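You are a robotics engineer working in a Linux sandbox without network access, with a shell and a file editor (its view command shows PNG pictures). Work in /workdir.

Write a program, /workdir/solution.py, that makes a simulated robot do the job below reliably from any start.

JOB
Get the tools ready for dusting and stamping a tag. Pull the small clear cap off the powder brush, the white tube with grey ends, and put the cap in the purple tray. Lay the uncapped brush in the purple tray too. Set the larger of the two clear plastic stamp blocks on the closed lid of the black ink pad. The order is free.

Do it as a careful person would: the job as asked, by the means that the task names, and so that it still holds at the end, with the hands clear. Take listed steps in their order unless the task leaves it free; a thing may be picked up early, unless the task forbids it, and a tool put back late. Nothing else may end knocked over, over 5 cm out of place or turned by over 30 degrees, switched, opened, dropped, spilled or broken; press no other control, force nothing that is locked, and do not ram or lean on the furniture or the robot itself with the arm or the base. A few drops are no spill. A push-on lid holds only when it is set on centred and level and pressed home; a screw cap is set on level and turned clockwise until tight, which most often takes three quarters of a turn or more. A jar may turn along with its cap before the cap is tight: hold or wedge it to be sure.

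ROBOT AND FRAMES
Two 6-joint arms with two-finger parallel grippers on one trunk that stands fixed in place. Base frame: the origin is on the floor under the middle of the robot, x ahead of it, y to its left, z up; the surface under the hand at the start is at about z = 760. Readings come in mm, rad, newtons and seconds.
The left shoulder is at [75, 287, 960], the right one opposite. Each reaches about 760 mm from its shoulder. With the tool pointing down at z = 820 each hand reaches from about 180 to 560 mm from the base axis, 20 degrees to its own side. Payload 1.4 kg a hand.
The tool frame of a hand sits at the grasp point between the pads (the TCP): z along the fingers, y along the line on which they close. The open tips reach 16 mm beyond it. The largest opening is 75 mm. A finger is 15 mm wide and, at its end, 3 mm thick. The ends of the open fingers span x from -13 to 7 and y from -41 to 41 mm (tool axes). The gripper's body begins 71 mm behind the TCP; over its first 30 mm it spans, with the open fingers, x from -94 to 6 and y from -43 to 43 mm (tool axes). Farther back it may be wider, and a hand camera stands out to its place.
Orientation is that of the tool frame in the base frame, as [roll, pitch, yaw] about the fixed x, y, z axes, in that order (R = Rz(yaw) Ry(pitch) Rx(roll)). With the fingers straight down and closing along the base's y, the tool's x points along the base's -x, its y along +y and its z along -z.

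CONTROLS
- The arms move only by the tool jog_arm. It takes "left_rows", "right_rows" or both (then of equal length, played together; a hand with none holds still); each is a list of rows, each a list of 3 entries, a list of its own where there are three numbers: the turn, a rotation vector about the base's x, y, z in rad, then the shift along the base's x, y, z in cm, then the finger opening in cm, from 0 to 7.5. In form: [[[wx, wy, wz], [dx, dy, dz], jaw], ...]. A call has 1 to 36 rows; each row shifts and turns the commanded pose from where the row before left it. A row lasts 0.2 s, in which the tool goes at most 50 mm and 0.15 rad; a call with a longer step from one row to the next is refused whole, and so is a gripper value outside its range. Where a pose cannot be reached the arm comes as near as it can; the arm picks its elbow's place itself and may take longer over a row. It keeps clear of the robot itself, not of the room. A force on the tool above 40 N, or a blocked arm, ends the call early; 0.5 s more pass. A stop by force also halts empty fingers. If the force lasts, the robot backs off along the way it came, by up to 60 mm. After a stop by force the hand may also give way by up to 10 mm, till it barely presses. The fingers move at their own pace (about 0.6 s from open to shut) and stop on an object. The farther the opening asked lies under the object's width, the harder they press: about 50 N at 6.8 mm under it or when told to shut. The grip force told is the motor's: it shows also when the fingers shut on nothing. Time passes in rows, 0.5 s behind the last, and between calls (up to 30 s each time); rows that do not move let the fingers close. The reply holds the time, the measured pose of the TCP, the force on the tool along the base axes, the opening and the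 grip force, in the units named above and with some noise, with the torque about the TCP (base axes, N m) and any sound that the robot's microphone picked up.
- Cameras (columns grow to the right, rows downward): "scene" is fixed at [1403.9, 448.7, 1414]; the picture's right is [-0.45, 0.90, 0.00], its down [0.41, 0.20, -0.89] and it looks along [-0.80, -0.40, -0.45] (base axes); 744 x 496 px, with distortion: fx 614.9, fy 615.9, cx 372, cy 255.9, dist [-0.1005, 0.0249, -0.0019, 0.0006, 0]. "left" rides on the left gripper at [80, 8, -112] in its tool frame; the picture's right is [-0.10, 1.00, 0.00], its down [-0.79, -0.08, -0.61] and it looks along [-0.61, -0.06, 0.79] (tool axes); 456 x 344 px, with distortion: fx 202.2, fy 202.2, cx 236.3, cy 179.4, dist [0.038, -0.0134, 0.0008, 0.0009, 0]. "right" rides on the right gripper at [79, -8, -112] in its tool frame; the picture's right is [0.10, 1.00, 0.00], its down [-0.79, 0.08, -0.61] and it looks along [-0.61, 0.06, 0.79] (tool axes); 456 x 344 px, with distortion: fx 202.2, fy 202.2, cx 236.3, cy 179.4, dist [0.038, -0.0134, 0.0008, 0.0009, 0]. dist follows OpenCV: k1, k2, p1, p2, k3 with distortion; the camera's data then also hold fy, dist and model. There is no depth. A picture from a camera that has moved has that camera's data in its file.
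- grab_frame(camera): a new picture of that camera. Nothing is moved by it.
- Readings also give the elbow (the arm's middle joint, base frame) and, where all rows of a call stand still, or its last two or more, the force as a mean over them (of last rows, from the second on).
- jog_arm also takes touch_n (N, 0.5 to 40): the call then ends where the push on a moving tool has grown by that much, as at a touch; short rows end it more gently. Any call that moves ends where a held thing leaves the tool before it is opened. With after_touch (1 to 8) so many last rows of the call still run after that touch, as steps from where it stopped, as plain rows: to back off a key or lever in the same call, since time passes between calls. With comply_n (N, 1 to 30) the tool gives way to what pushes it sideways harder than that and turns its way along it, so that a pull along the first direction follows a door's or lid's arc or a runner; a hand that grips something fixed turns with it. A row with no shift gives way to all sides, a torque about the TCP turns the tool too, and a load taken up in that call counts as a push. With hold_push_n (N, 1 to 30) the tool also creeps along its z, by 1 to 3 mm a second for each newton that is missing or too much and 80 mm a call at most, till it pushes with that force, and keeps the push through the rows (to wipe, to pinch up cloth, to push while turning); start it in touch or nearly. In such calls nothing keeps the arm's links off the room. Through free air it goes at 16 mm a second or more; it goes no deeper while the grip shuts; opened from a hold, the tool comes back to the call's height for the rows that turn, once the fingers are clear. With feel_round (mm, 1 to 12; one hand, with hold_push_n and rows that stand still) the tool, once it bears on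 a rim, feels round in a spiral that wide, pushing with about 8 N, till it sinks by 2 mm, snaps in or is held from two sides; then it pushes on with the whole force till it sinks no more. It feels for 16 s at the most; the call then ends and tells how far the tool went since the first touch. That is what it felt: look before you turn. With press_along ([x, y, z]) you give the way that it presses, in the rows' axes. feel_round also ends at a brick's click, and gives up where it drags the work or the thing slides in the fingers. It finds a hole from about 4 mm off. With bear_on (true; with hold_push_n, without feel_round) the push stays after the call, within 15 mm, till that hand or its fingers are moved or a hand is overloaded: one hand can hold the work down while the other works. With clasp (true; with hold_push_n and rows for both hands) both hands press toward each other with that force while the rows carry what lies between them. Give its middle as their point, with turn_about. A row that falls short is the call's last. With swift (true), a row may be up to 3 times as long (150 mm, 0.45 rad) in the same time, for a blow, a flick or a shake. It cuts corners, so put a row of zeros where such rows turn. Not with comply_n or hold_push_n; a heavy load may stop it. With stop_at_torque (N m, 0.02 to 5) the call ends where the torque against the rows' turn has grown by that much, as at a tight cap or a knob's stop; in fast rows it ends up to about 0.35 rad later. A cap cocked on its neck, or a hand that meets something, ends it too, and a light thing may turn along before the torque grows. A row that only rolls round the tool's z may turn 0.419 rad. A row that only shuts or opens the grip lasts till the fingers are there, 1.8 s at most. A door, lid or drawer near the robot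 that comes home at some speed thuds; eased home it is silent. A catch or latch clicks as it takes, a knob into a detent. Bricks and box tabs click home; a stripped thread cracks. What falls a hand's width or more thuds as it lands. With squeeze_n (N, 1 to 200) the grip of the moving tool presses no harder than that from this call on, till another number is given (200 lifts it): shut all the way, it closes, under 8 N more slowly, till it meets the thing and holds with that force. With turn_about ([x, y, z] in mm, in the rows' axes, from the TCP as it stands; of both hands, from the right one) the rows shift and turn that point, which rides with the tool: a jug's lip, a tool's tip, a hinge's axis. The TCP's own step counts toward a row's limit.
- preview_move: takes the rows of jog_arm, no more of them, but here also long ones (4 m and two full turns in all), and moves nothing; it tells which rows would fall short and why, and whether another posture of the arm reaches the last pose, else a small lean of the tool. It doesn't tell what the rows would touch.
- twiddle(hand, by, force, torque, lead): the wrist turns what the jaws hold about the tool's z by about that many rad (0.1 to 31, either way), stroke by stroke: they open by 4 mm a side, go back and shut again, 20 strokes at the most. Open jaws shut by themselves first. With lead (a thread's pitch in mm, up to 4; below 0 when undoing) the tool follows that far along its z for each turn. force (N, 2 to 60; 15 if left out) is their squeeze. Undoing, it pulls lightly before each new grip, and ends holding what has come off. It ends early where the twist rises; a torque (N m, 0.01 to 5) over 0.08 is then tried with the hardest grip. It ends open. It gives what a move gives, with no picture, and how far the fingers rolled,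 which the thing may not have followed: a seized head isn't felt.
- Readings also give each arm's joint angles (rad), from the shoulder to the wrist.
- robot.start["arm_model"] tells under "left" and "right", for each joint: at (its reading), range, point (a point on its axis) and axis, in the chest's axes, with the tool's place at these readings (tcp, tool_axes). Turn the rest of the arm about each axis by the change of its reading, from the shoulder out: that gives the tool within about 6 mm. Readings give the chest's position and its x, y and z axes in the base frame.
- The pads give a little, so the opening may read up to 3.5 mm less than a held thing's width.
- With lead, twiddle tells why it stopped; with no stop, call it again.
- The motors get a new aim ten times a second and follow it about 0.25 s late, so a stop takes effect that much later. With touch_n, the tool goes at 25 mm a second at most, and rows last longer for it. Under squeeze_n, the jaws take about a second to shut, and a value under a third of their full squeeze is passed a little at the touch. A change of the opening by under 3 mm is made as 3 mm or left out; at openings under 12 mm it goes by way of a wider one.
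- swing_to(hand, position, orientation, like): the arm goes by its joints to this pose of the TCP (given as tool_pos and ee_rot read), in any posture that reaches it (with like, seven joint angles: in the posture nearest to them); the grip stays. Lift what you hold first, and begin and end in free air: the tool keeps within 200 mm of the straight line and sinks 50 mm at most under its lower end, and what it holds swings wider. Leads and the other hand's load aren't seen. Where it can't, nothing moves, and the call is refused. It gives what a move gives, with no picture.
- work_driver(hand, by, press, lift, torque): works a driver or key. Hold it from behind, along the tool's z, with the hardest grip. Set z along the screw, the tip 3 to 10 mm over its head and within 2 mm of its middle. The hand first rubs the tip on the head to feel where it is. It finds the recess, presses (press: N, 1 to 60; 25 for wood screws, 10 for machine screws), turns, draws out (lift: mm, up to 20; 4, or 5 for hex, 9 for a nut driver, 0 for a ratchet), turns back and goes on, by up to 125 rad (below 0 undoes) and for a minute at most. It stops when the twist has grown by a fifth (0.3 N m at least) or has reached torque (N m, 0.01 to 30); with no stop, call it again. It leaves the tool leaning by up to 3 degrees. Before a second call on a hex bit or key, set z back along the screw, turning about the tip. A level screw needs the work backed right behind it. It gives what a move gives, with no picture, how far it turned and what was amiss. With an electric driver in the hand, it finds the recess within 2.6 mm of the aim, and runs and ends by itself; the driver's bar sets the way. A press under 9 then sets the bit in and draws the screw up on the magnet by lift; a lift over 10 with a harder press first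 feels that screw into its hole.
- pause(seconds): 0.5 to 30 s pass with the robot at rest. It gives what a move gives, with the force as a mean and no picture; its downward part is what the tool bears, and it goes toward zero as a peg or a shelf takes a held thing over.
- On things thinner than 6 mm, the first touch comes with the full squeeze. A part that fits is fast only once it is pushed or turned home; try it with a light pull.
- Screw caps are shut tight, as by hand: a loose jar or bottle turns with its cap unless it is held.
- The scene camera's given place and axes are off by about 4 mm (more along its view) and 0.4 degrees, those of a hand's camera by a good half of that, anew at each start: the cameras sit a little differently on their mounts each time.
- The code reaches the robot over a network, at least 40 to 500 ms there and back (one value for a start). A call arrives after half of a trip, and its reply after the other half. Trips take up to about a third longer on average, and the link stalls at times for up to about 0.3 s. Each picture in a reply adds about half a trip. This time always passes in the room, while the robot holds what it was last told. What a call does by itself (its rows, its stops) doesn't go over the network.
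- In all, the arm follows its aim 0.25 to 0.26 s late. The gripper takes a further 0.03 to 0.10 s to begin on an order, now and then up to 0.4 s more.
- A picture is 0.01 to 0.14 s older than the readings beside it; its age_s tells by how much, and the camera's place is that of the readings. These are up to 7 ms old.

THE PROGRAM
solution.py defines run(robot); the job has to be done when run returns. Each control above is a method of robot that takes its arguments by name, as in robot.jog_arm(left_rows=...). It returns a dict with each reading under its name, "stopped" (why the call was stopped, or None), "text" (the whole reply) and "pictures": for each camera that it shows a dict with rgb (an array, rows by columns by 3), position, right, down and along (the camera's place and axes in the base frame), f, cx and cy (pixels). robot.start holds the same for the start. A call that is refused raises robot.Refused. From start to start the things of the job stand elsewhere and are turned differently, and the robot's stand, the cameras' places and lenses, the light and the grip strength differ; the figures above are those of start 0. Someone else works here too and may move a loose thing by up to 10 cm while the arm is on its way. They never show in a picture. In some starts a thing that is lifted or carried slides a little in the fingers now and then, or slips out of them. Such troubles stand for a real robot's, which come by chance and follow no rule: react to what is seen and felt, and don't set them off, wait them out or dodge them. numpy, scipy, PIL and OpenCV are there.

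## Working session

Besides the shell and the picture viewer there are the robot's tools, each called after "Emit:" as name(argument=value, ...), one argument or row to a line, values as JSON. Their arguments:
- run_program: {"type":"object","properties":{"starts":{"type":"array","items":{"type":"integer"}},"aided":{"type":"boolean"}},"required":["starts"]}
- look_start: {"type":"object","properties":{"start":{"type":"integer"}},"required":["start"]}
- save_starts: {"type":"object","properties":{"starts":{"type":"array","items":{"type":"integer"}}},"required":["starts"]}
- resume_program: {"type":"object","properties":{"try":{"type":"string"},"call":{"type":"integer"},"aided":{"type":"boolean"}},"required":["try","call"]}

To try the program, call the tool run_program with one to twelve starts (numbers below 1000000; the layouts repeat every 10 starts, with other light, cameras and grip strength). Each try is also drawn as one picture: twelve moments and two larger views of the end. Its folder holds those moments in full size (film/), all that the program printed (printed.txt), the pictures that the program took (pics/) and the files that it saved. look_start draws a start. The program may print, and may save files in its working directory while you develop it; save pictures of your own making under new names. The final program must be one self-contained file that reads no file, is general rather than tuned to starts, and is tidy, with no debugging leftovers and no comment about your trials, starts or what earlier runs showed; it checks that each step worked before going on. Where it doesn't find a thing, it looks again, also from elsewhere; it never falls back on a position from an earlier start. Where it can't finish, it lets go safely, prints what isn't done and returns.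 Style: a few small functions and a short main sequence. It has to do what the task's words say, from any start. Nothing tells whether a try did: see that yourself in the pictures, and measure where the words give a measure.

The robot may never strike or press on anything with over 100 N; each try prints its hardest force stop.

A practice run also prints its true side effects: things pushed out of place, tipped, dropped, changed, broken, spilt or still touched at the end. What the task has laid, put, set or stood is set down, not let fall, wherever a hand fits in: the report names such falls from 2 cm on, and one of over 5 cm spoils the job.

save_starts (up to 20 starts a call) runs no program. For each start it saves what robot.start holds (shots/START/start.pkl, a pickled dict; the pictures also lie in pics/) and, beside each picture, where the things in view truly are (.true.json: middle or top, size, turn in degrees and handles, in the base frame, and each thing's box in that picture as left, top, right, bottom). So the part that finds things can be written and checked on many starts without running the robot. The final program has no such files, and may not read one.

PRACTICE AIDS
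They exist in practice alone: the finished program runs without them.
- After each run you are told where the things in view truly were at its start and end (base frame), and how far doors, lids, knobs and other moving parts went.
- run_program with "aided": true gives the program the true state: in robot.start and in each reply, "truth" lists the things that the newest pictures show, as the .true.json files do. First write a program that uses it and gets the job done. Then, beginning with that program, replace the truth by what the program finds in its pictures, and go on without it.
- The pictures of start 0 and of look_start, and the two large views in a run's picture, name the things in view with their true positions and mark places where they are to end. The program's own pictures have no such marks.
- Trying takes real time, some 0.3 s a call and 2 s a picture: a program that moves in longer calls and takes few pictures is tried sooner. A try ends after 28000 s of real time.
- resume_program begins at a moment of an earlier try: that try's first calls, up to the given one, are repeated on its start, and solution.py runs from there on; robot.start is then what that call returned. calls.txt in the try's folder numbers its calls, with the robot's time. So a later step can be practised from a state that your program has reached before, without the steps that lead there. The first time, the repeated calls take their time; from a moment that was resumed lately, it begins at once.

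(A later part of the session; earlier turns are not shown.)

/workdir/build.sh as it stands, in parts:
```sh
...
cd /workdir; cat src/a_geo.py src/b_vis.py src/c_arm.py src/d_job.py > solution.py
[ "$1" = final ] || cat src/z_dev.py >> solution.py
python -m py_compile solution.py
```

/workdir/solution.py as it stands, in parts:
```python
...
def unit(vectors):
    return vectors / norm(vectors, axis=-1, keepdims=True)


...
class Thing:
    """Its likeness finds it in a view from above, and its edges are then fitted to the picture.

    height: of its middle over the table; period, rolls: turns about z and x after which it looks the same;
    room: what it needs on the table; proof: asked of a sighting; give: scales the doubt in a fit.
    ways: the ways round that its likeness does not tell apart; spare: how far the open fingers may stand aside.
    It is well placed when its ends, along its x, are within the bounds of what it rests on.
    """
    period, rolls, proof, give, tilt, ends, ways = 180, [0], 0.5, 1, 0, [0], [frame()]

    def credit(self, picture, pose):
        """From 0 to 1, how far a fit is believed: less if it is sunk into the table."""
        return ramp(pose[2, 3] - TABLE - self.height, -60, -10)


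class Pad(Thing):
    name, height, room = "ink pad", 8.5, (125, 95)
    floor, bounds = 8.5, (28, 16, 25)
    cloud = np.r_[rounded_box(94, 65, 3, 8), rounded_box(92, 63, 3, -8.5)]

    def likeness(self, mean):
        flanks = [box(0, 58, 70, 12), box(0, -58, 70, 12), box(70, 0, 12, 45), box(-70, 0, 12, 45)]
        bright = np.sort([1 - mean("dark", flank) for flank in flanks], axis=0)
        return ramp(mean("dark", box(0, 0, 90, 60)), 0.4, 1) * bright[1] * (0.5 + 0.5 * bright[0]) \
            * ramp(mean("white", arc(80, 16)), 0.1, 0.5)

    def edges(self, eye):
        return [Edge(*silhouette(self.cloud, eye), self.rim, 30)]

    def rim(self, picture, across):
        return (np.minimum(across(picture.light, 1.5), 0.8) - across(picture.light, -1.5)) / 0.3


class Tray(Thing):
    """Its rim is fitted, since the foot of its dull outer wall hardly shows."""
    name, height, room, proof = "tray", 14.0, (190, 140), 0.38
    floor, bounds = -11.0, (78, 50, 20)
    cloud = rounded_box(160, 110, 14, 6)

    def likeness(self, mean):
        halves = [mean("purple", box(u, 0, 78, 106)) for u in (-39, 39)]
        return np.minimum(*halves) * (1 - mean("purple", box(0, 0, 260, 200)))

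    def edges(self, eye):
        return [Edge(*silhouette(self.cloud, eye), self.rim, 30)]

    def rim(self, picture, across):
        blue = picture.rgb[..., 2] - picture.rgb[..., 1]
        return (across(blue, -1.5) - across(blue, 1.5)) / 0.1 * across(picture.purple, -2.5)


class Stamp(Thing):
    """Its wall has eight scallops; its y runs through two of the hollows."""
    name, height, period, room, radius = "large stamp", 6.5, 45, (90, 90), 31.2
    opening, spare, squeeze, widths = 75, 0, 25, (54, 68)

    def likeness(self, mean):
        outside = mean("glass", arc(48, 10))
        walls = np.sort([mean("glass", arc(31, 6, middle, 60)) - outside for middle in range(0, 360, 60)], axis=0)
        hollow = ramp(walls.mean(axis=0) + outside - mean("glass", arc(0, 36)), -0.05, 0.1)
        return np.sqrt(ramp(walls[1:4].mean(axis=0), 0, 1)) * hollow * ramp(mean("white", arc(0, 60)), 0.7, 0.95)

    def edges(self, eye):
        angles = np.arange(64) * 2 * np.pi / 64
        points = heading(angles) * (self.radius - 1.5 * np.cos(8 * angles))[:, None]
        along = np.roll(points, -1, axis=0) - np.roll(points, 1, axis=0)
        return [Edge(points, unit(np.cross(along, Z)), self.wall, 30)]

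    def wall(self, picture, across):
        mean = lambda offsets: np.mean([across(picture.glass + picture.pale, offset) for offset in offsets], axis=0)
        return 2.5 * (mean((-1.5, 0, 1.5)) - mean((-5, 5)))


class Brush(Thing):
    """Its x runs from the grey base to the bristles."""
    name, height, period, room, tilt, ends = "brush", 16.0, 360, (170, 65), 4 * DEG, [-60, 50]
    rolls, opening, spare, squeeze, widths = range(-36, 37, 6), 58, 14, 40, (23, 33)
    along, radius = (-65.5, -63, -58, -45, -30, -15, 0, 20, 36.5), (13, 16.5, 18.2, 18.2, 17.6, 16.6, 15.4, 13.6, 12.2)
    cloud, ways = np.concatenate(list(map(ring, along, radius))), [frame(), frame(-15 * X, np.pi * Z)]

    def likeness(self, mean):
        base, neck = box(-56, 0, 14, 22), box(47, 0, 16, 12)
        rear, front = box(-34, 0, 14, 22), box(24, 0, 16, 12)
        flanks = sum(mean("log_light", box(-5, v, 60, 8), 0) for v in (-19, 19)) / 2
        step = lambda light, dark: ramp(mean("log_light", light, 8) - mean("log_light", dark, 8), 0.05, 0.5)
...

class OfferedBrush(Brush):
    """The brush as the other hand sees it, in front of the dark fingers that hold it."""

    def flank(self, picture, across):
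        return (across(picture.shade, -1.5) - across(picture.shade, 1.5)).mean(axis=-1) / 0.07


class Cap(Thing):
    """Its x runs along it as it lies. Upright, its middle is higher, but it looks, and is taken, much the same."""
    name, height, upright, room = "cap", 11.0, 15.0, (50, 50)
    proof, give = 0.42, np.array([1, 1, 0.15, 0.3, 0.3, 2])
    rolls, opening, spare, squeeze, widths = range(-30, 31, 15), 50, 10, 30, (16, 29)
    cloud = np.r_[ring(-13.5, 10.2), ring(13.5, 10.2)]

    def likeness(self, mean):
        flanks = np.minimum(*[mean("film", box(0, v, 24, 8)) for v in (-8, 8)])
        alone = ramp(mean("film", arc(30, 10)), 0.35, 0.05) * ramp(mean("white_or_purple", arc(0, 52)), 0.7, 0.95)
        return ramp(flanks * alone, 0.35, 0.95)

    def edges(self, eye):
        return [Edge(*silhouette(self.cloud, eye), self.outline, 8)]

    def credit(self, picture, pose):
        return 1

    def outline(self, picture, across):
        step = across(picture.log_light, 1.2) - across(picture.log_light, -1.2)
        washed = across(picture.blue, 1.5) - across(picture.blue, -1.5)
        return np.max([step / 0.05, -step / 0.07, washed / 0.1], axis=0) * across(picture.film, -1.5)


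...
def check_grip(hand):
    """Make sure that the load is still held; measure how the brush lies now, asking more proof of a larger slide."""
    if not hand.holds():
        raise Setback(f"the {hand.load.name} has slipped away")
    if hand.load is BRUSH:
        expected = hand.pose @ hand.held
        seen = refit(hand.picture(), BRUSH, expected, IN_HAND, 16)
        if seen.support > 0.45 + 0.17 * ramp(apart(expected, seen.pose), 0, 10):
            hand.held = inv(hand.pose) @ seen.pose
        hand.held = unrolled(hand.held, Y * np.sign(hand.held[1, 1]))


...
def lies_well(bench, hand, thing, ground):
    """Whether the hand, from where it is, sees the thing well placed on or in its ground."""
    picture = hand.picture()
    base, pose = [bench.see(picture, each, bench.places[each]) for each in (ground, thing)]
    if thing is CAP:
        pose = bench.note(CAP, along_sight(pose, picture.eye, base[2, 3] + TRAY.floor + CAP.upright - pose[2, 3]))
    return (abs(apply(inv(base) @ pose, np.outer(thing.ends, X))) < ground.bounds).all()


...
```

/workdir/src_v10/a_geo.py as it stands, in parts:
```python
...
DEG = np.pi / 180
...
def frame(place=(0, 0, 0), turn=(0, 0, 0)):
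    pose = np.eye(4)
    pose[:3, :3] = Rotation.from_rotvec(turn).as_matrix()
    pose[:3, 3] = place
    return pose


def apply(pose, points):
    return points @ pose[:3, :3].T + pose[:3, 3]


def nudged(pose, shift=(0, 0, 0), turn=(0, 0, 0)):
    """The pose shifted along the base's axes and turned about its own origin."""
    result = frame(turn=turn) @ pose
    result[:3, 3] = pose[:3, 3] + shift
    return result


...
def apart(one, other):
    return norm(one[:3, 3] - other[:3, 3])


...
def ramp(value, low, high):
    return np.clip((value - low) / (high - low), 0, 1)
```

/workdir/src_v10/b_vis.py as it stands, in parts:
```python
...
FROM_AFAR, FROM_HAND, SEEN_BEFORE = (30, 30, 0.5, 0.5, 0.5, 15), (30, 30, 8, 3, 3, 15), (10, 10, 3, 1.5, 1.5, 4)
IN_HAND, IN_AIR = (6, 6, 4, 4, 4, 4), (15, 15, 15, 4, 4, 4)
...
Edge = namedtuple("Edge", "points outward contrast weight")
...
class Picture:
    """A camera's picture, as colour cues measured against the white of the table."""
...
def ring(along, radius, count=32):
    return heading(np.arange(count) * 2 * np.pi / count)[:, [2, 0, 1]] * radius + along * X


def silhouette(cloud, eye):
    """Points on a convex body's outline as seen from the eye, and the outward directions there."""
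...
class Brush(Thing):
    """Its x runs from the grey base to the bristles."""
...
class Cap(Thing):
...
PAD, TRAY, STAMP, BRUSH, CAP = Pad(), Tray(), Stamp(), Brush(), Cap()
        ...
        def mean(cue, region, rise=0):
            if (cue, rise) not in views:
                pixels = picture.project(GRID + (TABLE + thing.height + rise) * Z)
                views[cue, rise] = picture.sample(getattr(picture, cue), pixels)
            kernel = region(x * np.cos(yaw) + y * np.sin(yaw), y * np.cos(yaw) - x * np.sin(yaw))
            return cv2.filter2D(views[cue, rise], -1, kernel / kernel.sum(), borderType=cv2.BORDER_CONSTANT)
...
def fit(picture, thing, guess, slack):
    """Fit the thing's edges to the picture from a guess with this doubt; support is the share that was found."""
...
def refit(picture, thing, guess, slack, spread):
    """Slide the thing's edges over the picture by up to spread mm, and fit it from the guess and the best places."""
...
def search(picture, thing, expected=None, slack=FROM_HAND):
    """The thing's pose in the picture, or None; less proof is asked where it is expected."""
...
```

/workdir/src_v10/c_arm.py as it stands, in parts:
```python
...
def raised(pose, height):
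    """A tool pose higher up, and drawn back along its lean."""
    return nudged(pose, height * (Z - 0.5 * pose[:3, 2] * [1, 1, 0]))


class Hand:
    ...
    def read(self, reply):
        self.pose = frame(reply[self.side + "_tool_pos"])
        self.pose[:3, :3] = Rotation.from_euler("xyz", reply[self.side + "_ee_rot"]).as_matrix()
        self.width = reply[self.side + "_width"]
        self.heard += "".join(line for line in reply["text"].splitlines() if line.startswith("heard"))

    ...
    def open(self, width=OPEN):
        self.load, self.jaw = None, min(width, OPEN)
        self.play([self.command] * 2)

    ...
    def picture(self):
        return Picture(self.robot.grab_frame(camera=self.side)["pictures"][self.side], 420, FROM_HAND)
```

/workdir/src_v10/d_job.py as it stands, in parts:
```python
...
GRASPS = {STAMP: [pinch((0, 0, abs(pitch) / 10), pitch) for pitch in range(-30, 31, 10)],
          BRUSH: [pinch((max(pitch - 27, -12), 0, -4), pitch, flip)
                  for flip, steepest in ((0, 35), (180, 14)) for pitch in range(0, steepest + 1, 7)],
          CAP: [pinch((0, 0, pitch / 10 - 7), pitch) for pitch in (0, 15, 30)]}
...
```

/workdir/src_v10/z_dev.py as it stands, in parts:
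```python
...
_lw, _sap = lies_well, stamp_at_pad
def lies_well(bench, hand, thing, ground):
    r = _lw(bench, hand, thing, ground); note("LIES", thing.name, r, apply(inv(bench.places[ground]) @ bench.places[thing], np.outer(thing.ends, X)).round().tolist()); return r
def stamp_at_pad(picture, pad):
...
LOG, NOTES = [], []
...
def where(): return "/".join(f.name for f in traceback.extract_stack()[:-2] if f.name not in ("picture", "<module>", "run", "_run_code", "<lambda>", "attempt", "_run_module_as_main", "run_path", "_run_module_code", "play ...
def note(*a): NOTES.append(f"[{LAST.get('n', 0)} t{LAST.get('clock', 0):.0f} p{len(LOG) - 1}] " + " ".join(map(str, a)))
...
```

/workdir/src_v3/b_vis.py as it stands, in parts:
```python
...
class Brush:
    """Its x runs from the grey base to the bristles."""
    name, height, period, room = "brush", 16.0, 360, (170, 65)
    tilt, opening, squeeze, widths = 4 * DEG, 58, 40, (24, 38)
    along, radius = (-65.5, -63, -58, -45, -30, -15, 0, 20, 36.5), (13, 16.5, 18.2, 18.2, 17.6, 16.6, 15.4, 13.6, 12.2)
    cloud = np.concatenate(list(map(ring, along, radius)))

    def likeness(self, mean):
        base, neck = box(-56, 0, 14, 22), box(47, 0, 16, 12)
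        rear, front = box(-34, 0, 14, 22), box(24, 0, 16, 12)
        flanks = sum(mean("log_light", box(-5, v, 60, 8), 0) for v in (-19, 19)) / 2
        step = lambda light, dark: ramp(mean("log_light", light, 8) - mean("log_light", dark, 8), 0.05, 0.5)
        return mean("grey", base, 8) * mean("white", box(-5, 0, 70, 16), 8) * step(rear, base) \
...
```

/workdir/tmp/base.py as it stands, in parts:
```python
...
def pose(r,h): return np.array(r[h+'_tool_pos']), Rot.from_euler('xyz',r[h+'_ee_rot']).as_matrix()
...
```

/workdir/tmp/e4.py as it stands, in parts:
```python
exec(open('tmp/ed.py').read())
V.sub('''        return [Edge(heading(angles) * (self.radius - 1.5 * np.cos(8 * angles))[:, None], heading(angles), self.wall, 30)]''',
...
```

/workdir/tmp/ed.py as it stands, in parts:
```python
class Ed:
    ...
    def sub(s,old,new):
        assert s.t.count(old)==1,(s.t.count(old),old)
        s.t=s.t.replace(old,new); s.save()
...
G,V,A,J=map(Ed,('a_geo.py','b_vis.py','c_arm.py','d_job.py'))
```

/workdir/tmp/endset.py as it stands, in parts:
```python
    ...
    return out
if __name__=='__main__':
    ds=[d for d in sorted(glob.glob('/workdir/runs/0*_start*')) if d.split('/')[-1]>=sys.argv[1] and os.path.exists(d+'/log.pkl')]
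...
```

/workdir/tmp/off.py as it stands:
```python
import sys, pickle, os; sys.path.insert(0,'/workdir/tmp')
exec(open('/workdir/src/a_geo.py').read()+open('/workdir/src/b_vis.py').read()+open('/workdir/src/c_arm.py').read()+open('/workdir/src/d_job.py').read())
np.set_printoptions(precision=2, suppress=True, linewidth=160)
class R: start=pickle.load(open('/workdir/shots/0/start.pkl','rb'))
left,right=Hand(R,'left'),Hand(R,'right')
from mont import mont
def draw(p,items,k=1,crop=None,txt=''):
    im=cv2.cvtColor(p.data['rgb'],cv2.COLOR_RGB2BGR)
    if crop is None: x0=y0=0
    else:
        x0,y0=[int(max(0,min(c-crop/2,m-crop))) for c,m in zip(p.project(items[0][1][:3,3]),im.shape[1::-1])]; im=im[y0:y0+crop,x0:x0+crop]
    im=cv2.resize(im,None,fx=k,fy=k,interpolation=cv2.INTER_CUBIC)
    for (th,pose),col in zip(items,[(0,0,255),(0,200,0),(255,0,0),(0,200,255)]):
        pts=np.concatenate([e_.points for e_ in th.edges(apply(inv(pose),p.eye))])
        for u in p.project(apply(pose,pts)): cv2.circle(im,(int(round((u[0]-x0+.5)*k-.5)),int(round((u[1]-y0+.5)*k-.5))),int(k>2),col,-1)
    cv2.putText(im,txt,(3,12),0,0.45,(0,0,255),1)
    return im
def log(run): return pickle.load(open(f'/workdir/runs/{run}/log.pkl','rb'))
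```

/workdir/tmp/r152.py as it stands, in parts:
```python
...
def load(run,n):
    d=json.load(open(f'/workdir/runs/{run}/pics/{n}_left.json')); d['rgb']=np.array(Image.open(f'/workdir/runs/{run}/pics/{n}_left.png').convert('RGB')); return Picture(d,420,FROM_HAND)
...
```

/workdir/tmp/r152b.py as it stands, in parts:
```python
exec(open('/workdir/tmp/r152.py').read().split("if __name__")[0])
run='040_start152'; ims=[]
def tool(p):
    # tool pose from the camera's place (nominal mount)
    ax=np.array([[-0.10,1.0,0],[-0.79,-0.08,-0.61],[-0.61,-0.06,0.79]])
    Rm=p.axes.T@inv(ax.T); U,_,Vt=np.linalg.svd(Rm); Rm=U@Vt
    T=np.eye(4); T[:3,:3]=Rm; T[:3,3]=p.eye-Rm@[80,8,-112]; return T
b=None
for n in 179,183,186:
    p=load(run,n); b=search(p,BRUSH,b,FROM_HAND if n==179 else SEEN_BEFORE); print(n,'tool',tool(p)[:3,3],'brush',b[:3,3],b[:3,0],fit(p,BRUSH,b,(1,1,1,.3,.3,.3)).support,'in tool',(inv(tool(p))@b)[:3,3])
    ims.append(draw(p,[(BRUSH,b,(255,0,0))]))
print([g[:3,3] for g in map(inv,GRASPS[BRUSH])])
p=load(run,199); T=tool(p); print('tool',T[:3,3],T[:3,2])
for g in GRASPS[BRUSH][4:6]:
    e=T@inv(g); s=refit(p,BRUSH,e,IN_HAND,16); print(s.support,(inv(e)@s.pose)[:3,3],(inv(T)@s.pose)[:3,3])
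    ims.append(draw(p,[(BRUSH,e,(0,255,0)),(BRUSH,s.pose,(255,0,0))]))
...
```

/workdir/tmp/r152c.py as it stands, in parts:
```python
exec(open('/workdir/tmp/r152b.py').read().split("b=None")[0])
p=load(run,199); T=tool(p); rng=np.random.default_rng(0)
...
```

View /workdir/tmp/m0.png

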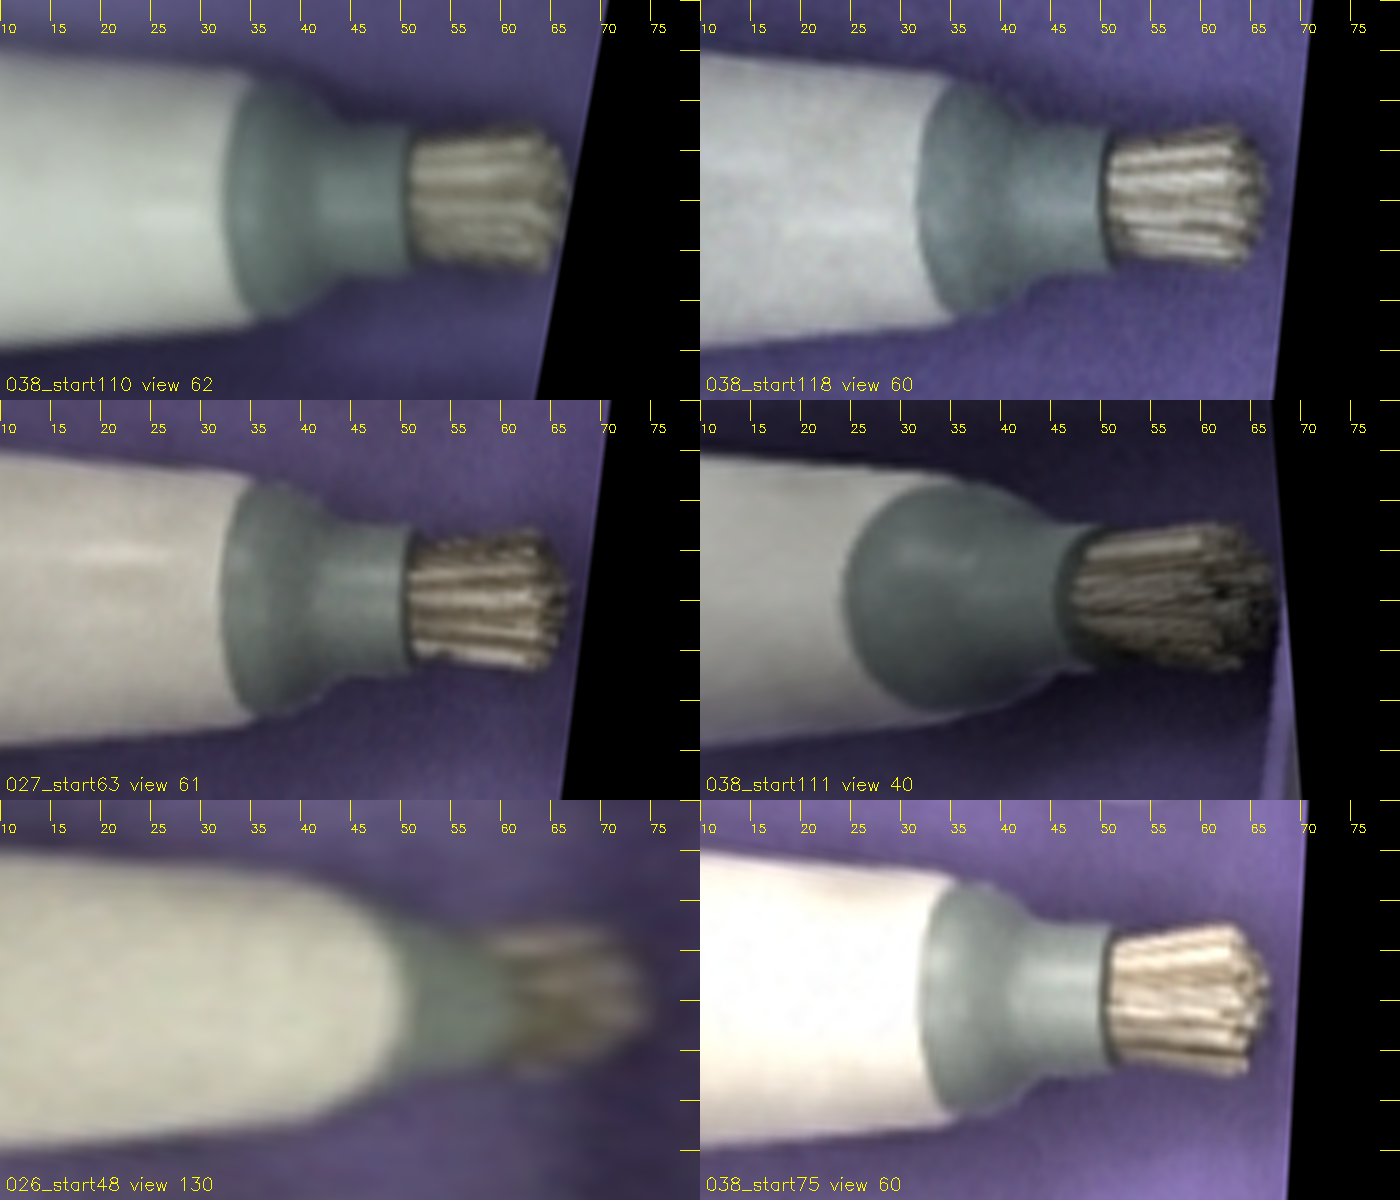

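```bash
cd /workdir && cat > tmp/heldset.py <<'E'
exec(open('/workdir/tmp/off.py').read())
import glob,json
from PIL import Image
rows={}
for r in pickle.load(open('/workdir/tmp/endset.pkl','rb')): rows.setdefault(r[0],[]).append(r)
def tool(e):
    pos,rot,w=e['hands']['left']; T=frame(pos); T[:3,:3]=Rotation.from_euler('xyz',rot).as_matrix(); return T
D=[]
for r,rr in rows.items():
    L=log(r); k=0
    for i,e in enumerate(L):
        if 'stow_brush' in e['tag'] and 'lies_well' in e['tag'] and 'approach' in L[i-1]['tag']:
            res={x[0]:x for x in e['result']}
            if 'Tray' not in res or 'Brush' not in res or res['Brush'][2] is None or k>=len(rr): continue
            row=rr[k]; k+=1; u=row[2] if np.isfinite(row[2]) else row[4]+1
            g=[x for x in L[:i] if 'check_grip' in x['tag'] and x['cam']=='left' and x['result']][-1]
            a=L[i-1]; ap=Picture(a['data'],420,FROM_HAND); tray=search(ap,TRAY,a['result'][-1][2],SEEN_BEFORE)
            T=tool(a); goal=raised(T,-32)
            ax=tray[:3,0]*np.sign(tray[:3,0]@(T@inv(tool(g))@g['result'][0][1])[:3,0])
            # the older program aimed at its own tray pose; the brush came to lie u from the true middle
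            old=a['result'][-1][2]
            shift=(old[:3,3]-(T@np.eye(4))[:3,3])
            D.append(dict(run=r,data=g['data'],exp=g['result'][0][1],res=g['result'][0][2],sup=g['result'][0][3],T=tool(g),goal=goal,tray=tray,ax=ax,u=u,over=a['data'],To=T,view=row[1]))
pickle.dump(D,open('/workdir/tmp/heldset.pkl','wb'))
for d in sorted(D,key=lambda d:d['view']):
    al=lambda q:((d['goal']@inv(d['T'])@q)[:3,3]-d['tray'][:3,3])@d['ax']
    print(d['run'],'view %.0f true u %.1f | by expected %.1f by old fit %.1f sup %.2f'%(d['view'],d['u'],al(d['exp']),al(d['res']),d['sup']))
E
OMP_NUM_THREADS=1 python tmp/heldset.py
```

```text
038_start131 view 20 true u -6.1 | by expected -7.4 by old fit 0.2 sup 0.59
029_start111 view 20 true u 5.6 | by expected 2.7 by old fit -1.4 sup 0.60
031_start79 view 20 true u 5.6 | by expected -2.3 by old fit -0.4 sup 0.70
031_start71 view 20 true u -16.2 | by expected -18.0 by old fit -8.4 sup 0.54
032_start71 view 20 true u -5.2 | by expected -16.6 by old fit -9.6 sup 0.73
034_start82 view 21 true u -5.2 | by expected -16.5 by old fit -9.1 sup 0.68
029_start119 view 21 true u 1.7 | by expected 4.2 by old fit -0.2 sup 0.56
038_start111 view 21 true u 6.1 | by expected -8.3 by old fit -1.4 sup 0.84
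038_start114 view 21 true u 2.0 | by expected -7.6 by old fit 1.2 sup 0.69
038_start71 view 21 true u 2.0 | by expected -10.8 by old fit -0.1 sup 0.71
029_start112 view 21 true u -6.6 | by expected -6.7 by old fit -0.4 sup 0.64
037_start131 view 22 true u -9.0 | by expected -14.7 by old fit -8.6 sup 0.75
031_start72 view 22 true u 3.2 | by expected -1.0 by old fit 0.2 sup 0.67
028_start104 view 23 true u 5.4 | by expected 1.8 by old fit -0.5 sup 0.69
034_start71 view 23 true u -5.6 | by expected -20.8 by old fit -9.5 sup 0.69
026_start49 view 23 true u 5.1 | by expected 0.9 by old fit 1.2 sup 0.52
027_start69 view 24 true u 0.2 | by expected -0.7 by old fit -2.4 sup 0.65
032_start74 view 27 true u 0.8 | by expected 6.0 by old fit -1.0 sup 0.75
031_start74 view 27 true u 5.0 | by expected 1.9 by old fit -7.1 sup 0.78
029_start114 view 28 true u 5.7 | by expected 3.5 by old fit -4.7 sup 0.65
023_start34 view 29 true u 3.8 | by expected -0.7 by old fit -4.5 sup 0.76
024_start47 view 29 true u -15.4 | by expected -9.9 by old fit -9.6 sup 0.68
034_start75 view 29 true u -0.1 | by expected -6.0 by old fit -3.3 sup 0.76
029_start116 view 36 true u 6.4 | by expected 3.7 by old fit -1.5 sup 0.72
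038_start57 view 37 true u 7.0 | by expected -1.5 by old fit -1.7 sup 0.82
028_start107 view 38 true u 6.4 | by expected -5.3 by old fit 0.0 sup 0.72
024_start47 view 38 true u 1.6 | by expected -5.0 by old fit -8.9 sup 0.72
037_start137 view 39 true u 5.2 | by expected 5.2 by old fit -1.3 sup 0.86
028_start105 view 44 true u 3.9 | by expected 7.5 by old fit 3.4 sup 0.76
029_start110 view 44 true u 3.7 | by expected 1.8 by old fit 0.1 sup 0.71
038_start110 view 44 true u 3.1 | by expected 2.1 by old fit 1.7 sup 0.73
034_start77 view 44 true u 0.2 | by expected -3.6 by old fit -4.8 sup 0.69
029_start115 view 44 true u 0.1 | by expected 3.6 by old fit 1.6 sup 0.73
027_start63 view 45 true u 5.3 | by expected 4.0 by old fit 1.3 sup 0.84
032_start77 view 45 true u 6.3 | by expected -1.2 by old fit -4.8 sup 0.65
034_start85 view 45 true u -1.7 | by expected 1.2 by old fit 2.5 sup 0.77
038_start118 view 45 true u 0.6 | by expected 0.7 by old fit 2.3 sup 0.78
027_start60 view 45 true u 8.0 | by expected 4.7 by old fit 0.1 sup 0.74
028_start100 view 45 true u 6.0 | by expected 3.0 by old fit 1.4 sup 0.78
038_start75 view 45 true u 4.1 | by expected 2.3 by old fit -0.1 sup 0.76
024_start40 view 45 true u 4.4 | by expected 1.8 by old fit 2.3 sup 0.72
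034_start80 view 45 true u 8.7 | by expected 2.8 by old fit 0.4 sup 0.70
022_start45 view 45 true u 8.6 | by expected 5.3 by old fit 0.7 sup 0.73
026_start55 view 45 true u 3.1 | by expected 3.0 by old fit 1.2 sup 0.75
028_start103 view 45 true u 6.3 | by expected 2.4 by old fit -0.0 sup 0.74
029_start113 view 45 true u 1.6 | by expected 3.8 by old fit 2.9 sup 0.74
023_start40 view 45 true u 7.5 | by expected 2.9 by old fit 0.6 sup 0.69
033_start75 view 45 true u 4.9 | by expected 4.7 by old fit 7.3 sup 0.70
029_start117 view 45 true u 8.4 | by expected 3.3 by old fit -1.4 sup 0.73
026_start57 view 45 true u 2.7 | by expected -3.8 by old fit -6.0 sup 0.73
027_start67 view 46 true u 8.8 | by expected 3.5 by old fit 1.3 sup 0.70
022_start40 view 60 true u 6.0 | by expected 1.2 by old fit -2.3 sup 0.75
027_start68 view 141 true u 1.8 | by expected -0.4 by old fit -0.5 sup 0.65
032_start78 view 142 true u 2.1 | by expected 0.3 by old fit -1.3 sup 0.65
026_start48 view 142 true u 0.3 | by expected 2.2 by old fit 0.1 sup 0.67
028_start108 view 142 true u 3.0 | by expected 0.4 by old fit -2.2 sup 0.64
029_start118 view 142 true u 2.5 | by expected 1.3 by old fit 0.8 sup 0.70
028_start106 view 148 true u 2.0 | by expected 0.4 by old fit 1.1 sup 0.57
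027_start65 view 148 true u 4.5 | by expected 1.1 by old fit 1.2 sup 0.58
027_start66 view 149 true u 1.9 | by expected 2.7 by old fit 1.3 sup 0.53
024_start46 view 149 true u 4.2 | by expected -5.0 by old fit 0.4 sup 0.72
024_start49 view 155 true u 7.0 | by expected 2.1 by old fit 1.6 sup 0.57
027_start64 view 155 true u 3.5 | by expected 6.2 by old fit 4.4 sup 0.54
028_start102 view 160 true u 14.9 | by expected 18.5 by old fit 9.0 sup 0.47
027_start62 view 160 true u -5.3 | by expected -13.1 by old fit -0.5 sup 0.49
028_start109 view 160 true u 6.6 | by expected 7.9 by old fit 8.8 sup 0.64
027_start61 view 161 true u 8.1 | by expected 8.9 by old fit 8.3 sup 0.67
026_start52 view 161 true u 4.2 | by expected 3.9 by old fit 5.0 sup 0.64
028_start101 view 161 true u 5.7 | by expected 8.2 by old fit 6.5 sup 0.58
022_start41 view 161 true u 14.6 | by expected 3.0 by old fit 4.3 sup 0.51
023_start44 view 161 true u 8.4 | by expected 2.6 by old fit 1.9 sup 0.58
022_start42 view 161 true u 5.9 | by expected 1.8 by old fit 4.3 sup 0.70
```

```bash
cd /workdir && cat > tmp/heldev.py <<'E'
exec(open('/workdir/tmp/r152b.py').read().split("b=None")[0])
from multiprocessing import Pool
cv2.setNumThreads(1)
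D=pickle.load(open('/workdir/tmp/heldset.pkl','rb'))
p=load(run,199); T=tool(p); o=load(run,206); To=tool(o); tray=search(o,TRAY,frame((639,232,774),42*DEG*Z))
D.append(dict(run='152',data=p.data,exp=T@inv(GRASPS[BRUSH][5]),T=T,goal=raised(To,-32),tray=tray,ax=-tray[:3,0],u=21,view=20))
D=[d for d in D if d['view']<146]
class Tufted(Brush):
    tuft=np.r_[ring(52,6),ring(62,6.8),ring(65,3.5)]
    weight=8
    def edges(self,eye):
        points,outward=silhouette(self.tuft,eye); tip=points[:,0]>56
        return super().edges(eye)+([Edge(points[tip],outward[tip],self.outline,self.weight)] if tip.sum()>2 else [])
class Dark(Tufted):
    def edges(self,eye):
        points,outward=silhouette(self.tuft,eye); tip=points[:,0]>56
        return Brush.edges(self,eye)+([Edge(points[tip],outward[tip],self.dark,self.weight)] if tip.sum()>2 else [])
    def dark(self,picture,across): return (across(picture.log_light,2)-across(picture.log_light,-2))/0.4
VAR=dict(plain=BRUSH,tuft=Tufted(),dark=Dark())
def one(k):
    d=D[k]; p=Picture(d['data'],420,FROM_HAND); rng=np.random.default_rng(k); out={}
    al=lambda q:((d['goal']@inv(d['T'])@q)[:3,3]-d['tray'][:3,3])@d['ax']-d['u']
    for j in range(4 if d['view']<30 else 1):
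        e=d['exp'] if j==0 else nudged(d['exp'],rng.normal(0,2.5,3),rng.normal(0,1.5*DEG,3))
        for n,th in VAR.items():
            a,b=fit(p,th,e,IN_HAND),refit(p,th,e,IN_HAND,16)
            out.setdefault(n,[]).append([al(e),al(a.pose),a.support,apart(e,a.pose),al(b.pose),b.support,apart(e,b.pose)])
    return out
if __name__=='__main__':
    with Pool(2) as P: R_=P.map(one,range(len(D)),1)
    pickle.dump((R_,[(d['run'],d['view']) for d in D]),open('/workdir/tmp/heldev.pkl','wb'))
E
cat > tmp/heldrep.py <<'E'
import pickle,numpy as np
np.set_printoptions(precision=1,suppress=True,linewidth=170)
R_,N=pickle.load(open('/workdir/tmp/heldev.pkl','rb'))
pen=lambda d:0.17*np.clip(d/10,0,1)
for lo,hi in (0,30),(30,90),(90,180):
  for n in R_[0]:
    A=np.array([r for o,(run,v) in zip(R_,N) if lo<=v<hi for r in o[n]])
    rules=dict(exp=A[:,0],direct=A[:,1],wide=A[:,4],now=np.where(A[:,5]>0.45+pen(A[:,6]),A[:,4],A[:,0]),
      pen=np.choose(np.argmax([0*A[:,0]+0.45,A[:,2]-pen(A[:,3]),A[:,5]-pen(A[:,6])],0),[A[:,0],A[:,1],A[:,4]]))
    print(lo,n,len(A),'sup',np.percentile(A[:,5],[0,10,50])*100,' | '.join(f'{k} {v.mean():.1f}±{v.std():.1f} [{v.min():.0f},{v.max():.0f}]' for k,v in rules.items()))
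for n in R_[0]: print(n,np.array(R_[-1][n])*[1,1,100,1,1,100,1])
E
time OMP_NUM_THREADS=1 python tmp/heldev.py && python tmp/heldrep.py
```

```text
0 plain 96 sup [49.4 57.6 68.6] exp -4.7±6.0 [-20,11] | direct -0.9±5.3 [-13,14] | wide -3.0±5.9 [-20,14] | now -3.8±5.5 [-20,10] | pen -3.7±5.2 [-20,6]
0 tuft 96 sup [55.3 67.1 72.2] exp -4.7±6.0 [-20,11] | direct -1.1±4.1 [-10,9] | wide -0.8±4.5 [-9,22] | now -0.9±4.5 [-9,22] | pen -1.1±3.9 [-9,9]
0 dark 96 sup [52.8 66.6 72.4] exp -4.7±6.0 [-20,11] | direct -1.4±3.8 [-10,8] | wide -1.3±3.8 [-9,8] | now -1.3±3.8 [-9,8] | pen -1.3±3.8 [-9,8]
30 plain 29 sup [64.8 69.4 73.2] exp -2.9±3.6 [-12,4] | direct -4.3±3.9 [-11,5] | wide -4.8±4.1 [-11,4] | now -4.8±4.1 [-11,4] | pen -4.4±3.9 [-11,4]
30 tuft 29 sup [66.2 68.8 73.2] exp -2.9±3.6 [-12,4] | direct -0.8±4.0 [-9,7] | wide -4.2±5.1 [-12,5] | now -4.2±5.1 [-12,5] | pen -2.1±4.4 [-10,5]
30 dark 29 sup [64.1 65.  70.4] exp -2.9±3.6 [-12,4] | direct -0.6±3.7 [-6,7] | wide -0.9±3.9 [-7,6] | now -0.9±3.9 [-7,6] | pen -0.8±3.8 [-6,6]
90 plain 5 sup [64.1 64.6 65.4] exp -1.2±1.6 [-3,2] | direct -3.4±3.0 [-9,-1] | wide -2.6±1.7 [-5,-0] | now -2.6±1.7 [-5,-0] | pen -2.6±1.7 [-5,-0]
90 tuft 5 sup [51.4 54.5 69. ] exp -1.2±1.6 [-3,2] | direct -3.1±2.7 [-8,-0] | wide -2.5±1.6 [-5,-0] | now -2.2±1.6 [-5,-0] | pen -2.2±1.6 [-5,-0]
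90 dark 5 sup [59.6 64.5 74.6] exp -1.2±1.6 [-3,2] | direct -2.4±1.7 [-5,-0] | wide -2.5±1.7 [-5,-0] | now -2.5±1.7 [-5,-0] | pen -2.5±1.7 [-5,-0]
plain [[ -2.2  -4.1  50.8   2.3  -0.1  65.2   2.8]
 [ -1.  -11.6  64.6  10.6 -11.3  68.2  10.3]
 [ -1.7  -3.4  43.4   5.3   1.1  67.1   4.3]
 [ -1.4  -4.1  43.7   3.5 -14.2  73.5  14.3]]
tuft [[-2.2 -2.5 66.2  2.  -2.7 67.9  2.1]
 [-1.  -0.3 60.9  1.8  0.2 75.5  1.7]
 [-1.7 -1.9 67.   3.6 -1.1 71.5  3.4]
 [-1.4 -1.8 73.7  2.9 -1.8 73.7  2.9]]
dark [[-2.2 -3.9 67.   2.7 -3.  68.4  2.2]
 [-1.   2.7 70.8  3.8 -7.5 71.7  6.5]
 [-1.7 -3.3 70.   4.1 -2.4 74.   3.6]
 [-1.4 -2.5 71.7  3.  -2.5 71.7  3. ]]
real	1m33.999s
user	2m58.270s
sys	0m0.480s
```

```bash
cd /workdir && cat > tmp/heldev2.py <<'E'
exec(open('/workdir/tmp/heldev.py').read().split("def one(k)")[0])
import glob
H=[h for h in pickle.load(open('/workdir/tmp/inhand.pkl','rb')) if h[2]=='right'][::3]
def right_(k):
    n,data,cam,T,exp,res,s,w,tag=H[k]; p=Picture(data,420,FROM_HAND); out=[]
    for th in BRUSH,VAR['dark']:
        b=refit(p,th,exp,IN_HAND,16); out+=[b.support,*apply(inv(exp),b.pose[:3,3]),np.degrees(np.arccos(min(1,exp[:3,0]@b.pose[:3,0])))]
    return out
def over(k):
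    d=D[k]
    if 'over' not in d: return None
    p=Picture(d['over'],420,FROM_HAND); e=d['To']@inv(d['T'])@d['exp']; out=[d['view']]
    al=lambda q:((d['goal']@inv(d['To'])@q)[:3,3]-d['tray'][:3,3])@d['ax']-d['u']
    for th in BRUSH,VAR['dark']:
        b=refit(p,th,e,IN_HAND,16); ok=b.support>0.45+0.17*ramp(apart(e,b.pose),0,10); out+=[b.support,al(b.pose if ok else e)]
    return out
if __name__=='__main__':
    with Pool(2) as P: A=np.array(P.map(right_,range(len(H)),2)); B=np.array([o for o in P.map(over,range(len(D)),2) if o])
    q=[0,5,25,50,75,95,100]
    for j,n in enumerate(['sup','x','y','z','deg']): print(n,np.percentile(A[:,j],q),np.percentile(A[:,5+j],q))
    for lo,hi in (0,30),(30,180):
        b=B[(B[:,0]>=lo)&(B[:,0]<hi)]
        for j in range(1,5): print(lo,j,np.percentile(b[:,j],q))
    zs=[]
    for d in sorted(glob.glob('/workdir/runs/0*_start*')):
        r=d.split('/')[-1]
        if r<'029' or not os.path.exists(d+'/log.pkl'): continue
        for e in log(r):
            if 'set_stamp' in e['tag'] and 'lies_well' in e['tag']:
                pads=[x[2] for x in e['result'] if x[0]=='Pad' and x[2] is not None]; st=[x[2] for x in e['result'] if x[0]=='Stamp' and x[2] is not None]
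                if pads and st: zs.append(apply(inv(pads[0]),st[-1][:3,3])-15*Z)
    zs=np.array(zs); print(len(zs),np.percentile(zs,q,axis=0))
E
time OMP_NUM_THREADS=1 python tmp/heldev2.py
```

```text
sup [0.62 0.69 0.72 0.74 0.76 0.82 0.9 ] [0.52 0.57 0.61 0.64 0.68 0.74 0.77]
x [-10.13  -4.53  -1.34  -0.41   0.43   1.27   2.1 ] [-10.07  -4.98  -0.81   0.32   1.23   3.47   4.67]
y [-3.28 -1.73 -0.42  0.11  0.57  1.41  2.62] [-3.38 -1.86 -0.43 -0.03  0.5   1.64  2.05]
z [-5.62 -4.46 -2.24 -0.74  0.85  2.13  3.22] [-6.56 -4.79 -1.69  0.24  2.03  5.63  9.56]
deg [0.06 0.4  1.07 1.64 2.73 4.23 5.04] [0.09 0.34 1.03 1.94 3.   5.15 7.57]
0 1 [0.58 0.6  0.65 0.7  0.73 0.85 0.89]
0 2 [-15.5  -14.62  -7.    -1.75   2.67   6.5    6.95]
0 3 [0.62 0.63 0.66 0.72 0.75 0.83 0.86]
0 4 [-7.24 -6.63 -4.77 -1.72  2.08  3.66  6.2 ]
30 1 [0.63 0.65 0.71 0.76 0.78 0.8  0.82]
30 2 [-9.94 -8.55 -6.   -3.27 -0.73  4.81  6.07]
30 3 [0.53 0.57 0.62 0.67 0.71 0.76 0.78]
30 4 [-10.18  -9.06  -5.36  -2.91  -0.13   5.09   6.83]
41 [[-33.83  -2.65 -19.43]
 [ -6.16  -2.39  -5.88]
 [ -2.25  -0.19  -0.65]
 [ -1.16   0.57   0.4 ]
 [ -0.02   2.61   1.54]
 [ 12.85  52.34   3.31]
 [ 45.22 106.35   3.55]]
real	0m57.575s
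user	1m49.420s
sys	0m0.999s
```

```bash
cd /workdir && cp -r src src_v10_copy 2>/dev/null; python - <<'E'
exec(open('tmp/ed.py').read())
V.sub('''    It is well placed when its ends, along its x, are within the bounds of what it rests on.
    """
    period, rolls, proof, give, tilt, ends, ways = 180, [0], 0.5, 1, 0, [0], [frame()]
''','''    It is well placed when its feet, points of its underside, are within bounds of the floor that it rests on.
    """
    period, rolls, proof, give, tilt, ways = 180, [0], 0.5, 1, 0, [frame()]
''')
V.sub("floor, bounds = 8.5, (28, 16, 25)","floor, bounds = 8.5, (28, 16, 10)")
V.sub("floor, bounds = -11.0, (78, 50, 20)","floor, bounds = -11.0, (78, 50, 11)")
V.sub("    opening, spare, squeeze, widths = 75, 0, 25, (54, 68)\n","    feet, opening, spare, squeeze, widths = -height * Z, 75, 0, 25, (54, 68)\n")
V.sub('''    name, height, period, room, tilt, ends = "brush", 16.0, 360, (170, 65), 4 * DEG, [-60, 50]
''','''    name, height, period, room = "brush", 16.0, 360, (170, 65)
    tilt, feet = 4 * DEG, np.array([(-58, 0, -18), (62, 0, -6)])
''')
V.sub('''class OfferedBrush(Brush):''','''class HeldBrush(Brush):
    """The brush as its own hand sees it; nearly end on, it takes the dark tuft to tell how far away it is."""
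    tuft = np.r_[ring(52, 6), ring(62, 6.8), ring(65, 3.5)]

    def edges(self, eye):
        points, outward = silhouette(self.tuft, eye)
        tip, end_on = points[:, 0] > 56, unit(eye)[0] > 0.6
        return super().edges(eye) + ([Edge(points[tip], outward[tip], self.bristles, 8)] if end_on else [])

    def bristles(self, picture, across):
        return (across(picture.log_light, 2) - across(picture.log_light, -2)) / 0.4


class OfferedBrush(Brush):''')
V.sub('''    proof, give = 0.42, np.array([1, 1, 0.15, 0.3, 0.3, 2])
''','''    feet, proof, give = -upright * Z, 0.42, np.array([1, 1, 0.15, 0.3, 0.3, 2])
''')
J.sub("seen = refit(hand.picture(), BRUSH, expected, IN_HAND, 16)","seen = refit(hand.picture(), HeldBrush(), expected, IN_HAND, 16)")
J.sub("    return (abs(apply(inv(base) @ pose, np.outer(thing.ends, X))) < ground.bounds).all()","    return (abs(apply(inv(base) @ pose, thing.feet) - ground.floor * Z) < ground.bounds).all()")
D=Ed('z_dev.py')
D.sub('''    r = _lw(bench, hand, thing, ground); note("LIES", thing.name, r, apply(inv(bench.places[ground]) @ bench.places[thing], np.outer(thing.ends, X)).round().tolist()); return r''',
'''    r = _lw(bench, hand, thing, ground); seen = [x[2] for x in LOG[-1]["result"] if x[2] is not None]
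    note("LIES", thing.name, r, (apply(inv(seen[0]) @ seen[-1], thing.feet) - ground.floor * Z).round().tolist()); return r''')
E
grep -n "ends" src/*.py | grep -v "^src/z_dev" ; cat tmp/z_fault.py | head -30; cat tmp/sumr.py | head -30
cat > tmp/z_prop.py <<'E'

# ---- dev: lay the brush too far along on the first go
_put, ONCE = put, []
def put(bench, hand, tool, doubt):
    if hand.load is BRUSH and doubt == 9 and not ONCE:
        ONCE.append(1); way = 1 if int(abs(bench.robot.start["left_tool_pos"][0]) * 10) % 3 else -1
        tool = nudged(tool, 18 * way * (tool @ hand.held)[:3, 0] * [1, 1, 0]); note("INJECT", way)
    _put(bench, hand, tool, doubt)
E
./build.sh && cat tmp/z_prop.py >> solution.py && python -m py_compile solution.py
```

```text
src/b_vis.py:92:    ends = np.r_[0, np.cumsum(norm(np.cross(sides, view), axis=1))]
src/b_vis.py:93:    index, share = np.divmod(np.interp(np.arange(1, ends[-1], 3.0), ends, np.arange(len(ends))), 1)
src/d_job.py:32:    """A grasp from above in a thing's frame: the point lies between the finger ends; pitch lowers the camera."""

_play, FAULT = Hand.play, {}
def _play2(self, poses, **options):
    if not FAULT:
        rng = np.random.default_rng(int(abs(self.robot.start["left_tool_pos"][0] * 10 + self.robot.start["right_tool_pos"][1] * 1000)) + SEED)
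        for key, lo, hi, p in (("large stamp", "right"), 4, 14, .6), (("brush", "right"), 4, 45, .5), (("cap", "left"), 13, 40, .8), (("brush", "left"), 4, 24, .6):
            FAULT[key] = int(rng.integers(lo, hi)) if rng.random() < p else 10 ** 6
        note("FAULTS", FAULT)
    key = (self.load.name if self.load else None, self.side)
    if key in FAULT and not options:
        if FAULT[key] <= len(poses):
            _play(self, poses[:max(FAULT[key], 1)]); FAULT[key] = 10 ** 6
            for jaw in min(self.width / 10 + 2, 7.5), 0:
                self.read(self.robot.jog_arm(**{self.side + "_rows": [[[0, 0, 0], [0, 0, 0], jaw]] * 4}))
            note("INJECT", key, self.pose[:3, 3].round(), where())
            raise Setback("injected slip")
        FAULT[key] -= len(poses)
    _play(self, poses, **options)
Hand.play = _play2
SEED = 0
"""python tmp/sumr.py NNN : the notable lines of each run's notes"""
import sys,glob,re
for d in sorted(glob.glob(f'/workdir/runs/{sys.argv[1]}_start*'),key=lambda d:int(d.split('start')[-1])):
    N=open(d+'/notes.txt').read().splitlines(); print('==',d.split('/')[-1],N[-1].split(']')[0])
    for l in N:
        l=re.sub(r'(set_stamp|stow_cap|stow_brush)/place',r'\1',l).replace('/approach/see/miss','/see')
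        m=re.search(r'(search|refit) \w+ .* (\d\.\d\d) ?(\[.*\])?',l)
        big=m and m.group(3) and max(abs(float(x)) for x in m.group(3).strip('[]').split())>(38 if 'refit left' in l else 28 if 'search' in l else 8)
        if 'STOP' in l: print('  ',re.sub(r'; the commanded pose.*? one','',l)[:130], re.findall(r"\(\[([^\]]*)\], \[[^\]]*\], ([\d.]+)",l))
        elif ('SETBACK' in l and 'stopped' not in l and 'injected' not in l) or 'INJECT' in l or ('LIES' in l and 'False' in l) or big or (m and float(m.group(2))<(.35 if 'tray' in l else float(sys.argv[2] if len(sys.argv)>2 else .45))): print('  ',l[:150])
    print('   grips',' '.join(l.split()[-1] for l in N if ' grip ' in l),'| touch',' '.join(re.findall(r'-?[\d.]+',l)[-1] for l in N if ' touch ' in l),'| lies',*[l.split('True')[1].replace('.0','') for l in N if 'LIES' in l and 'True' in l])
```

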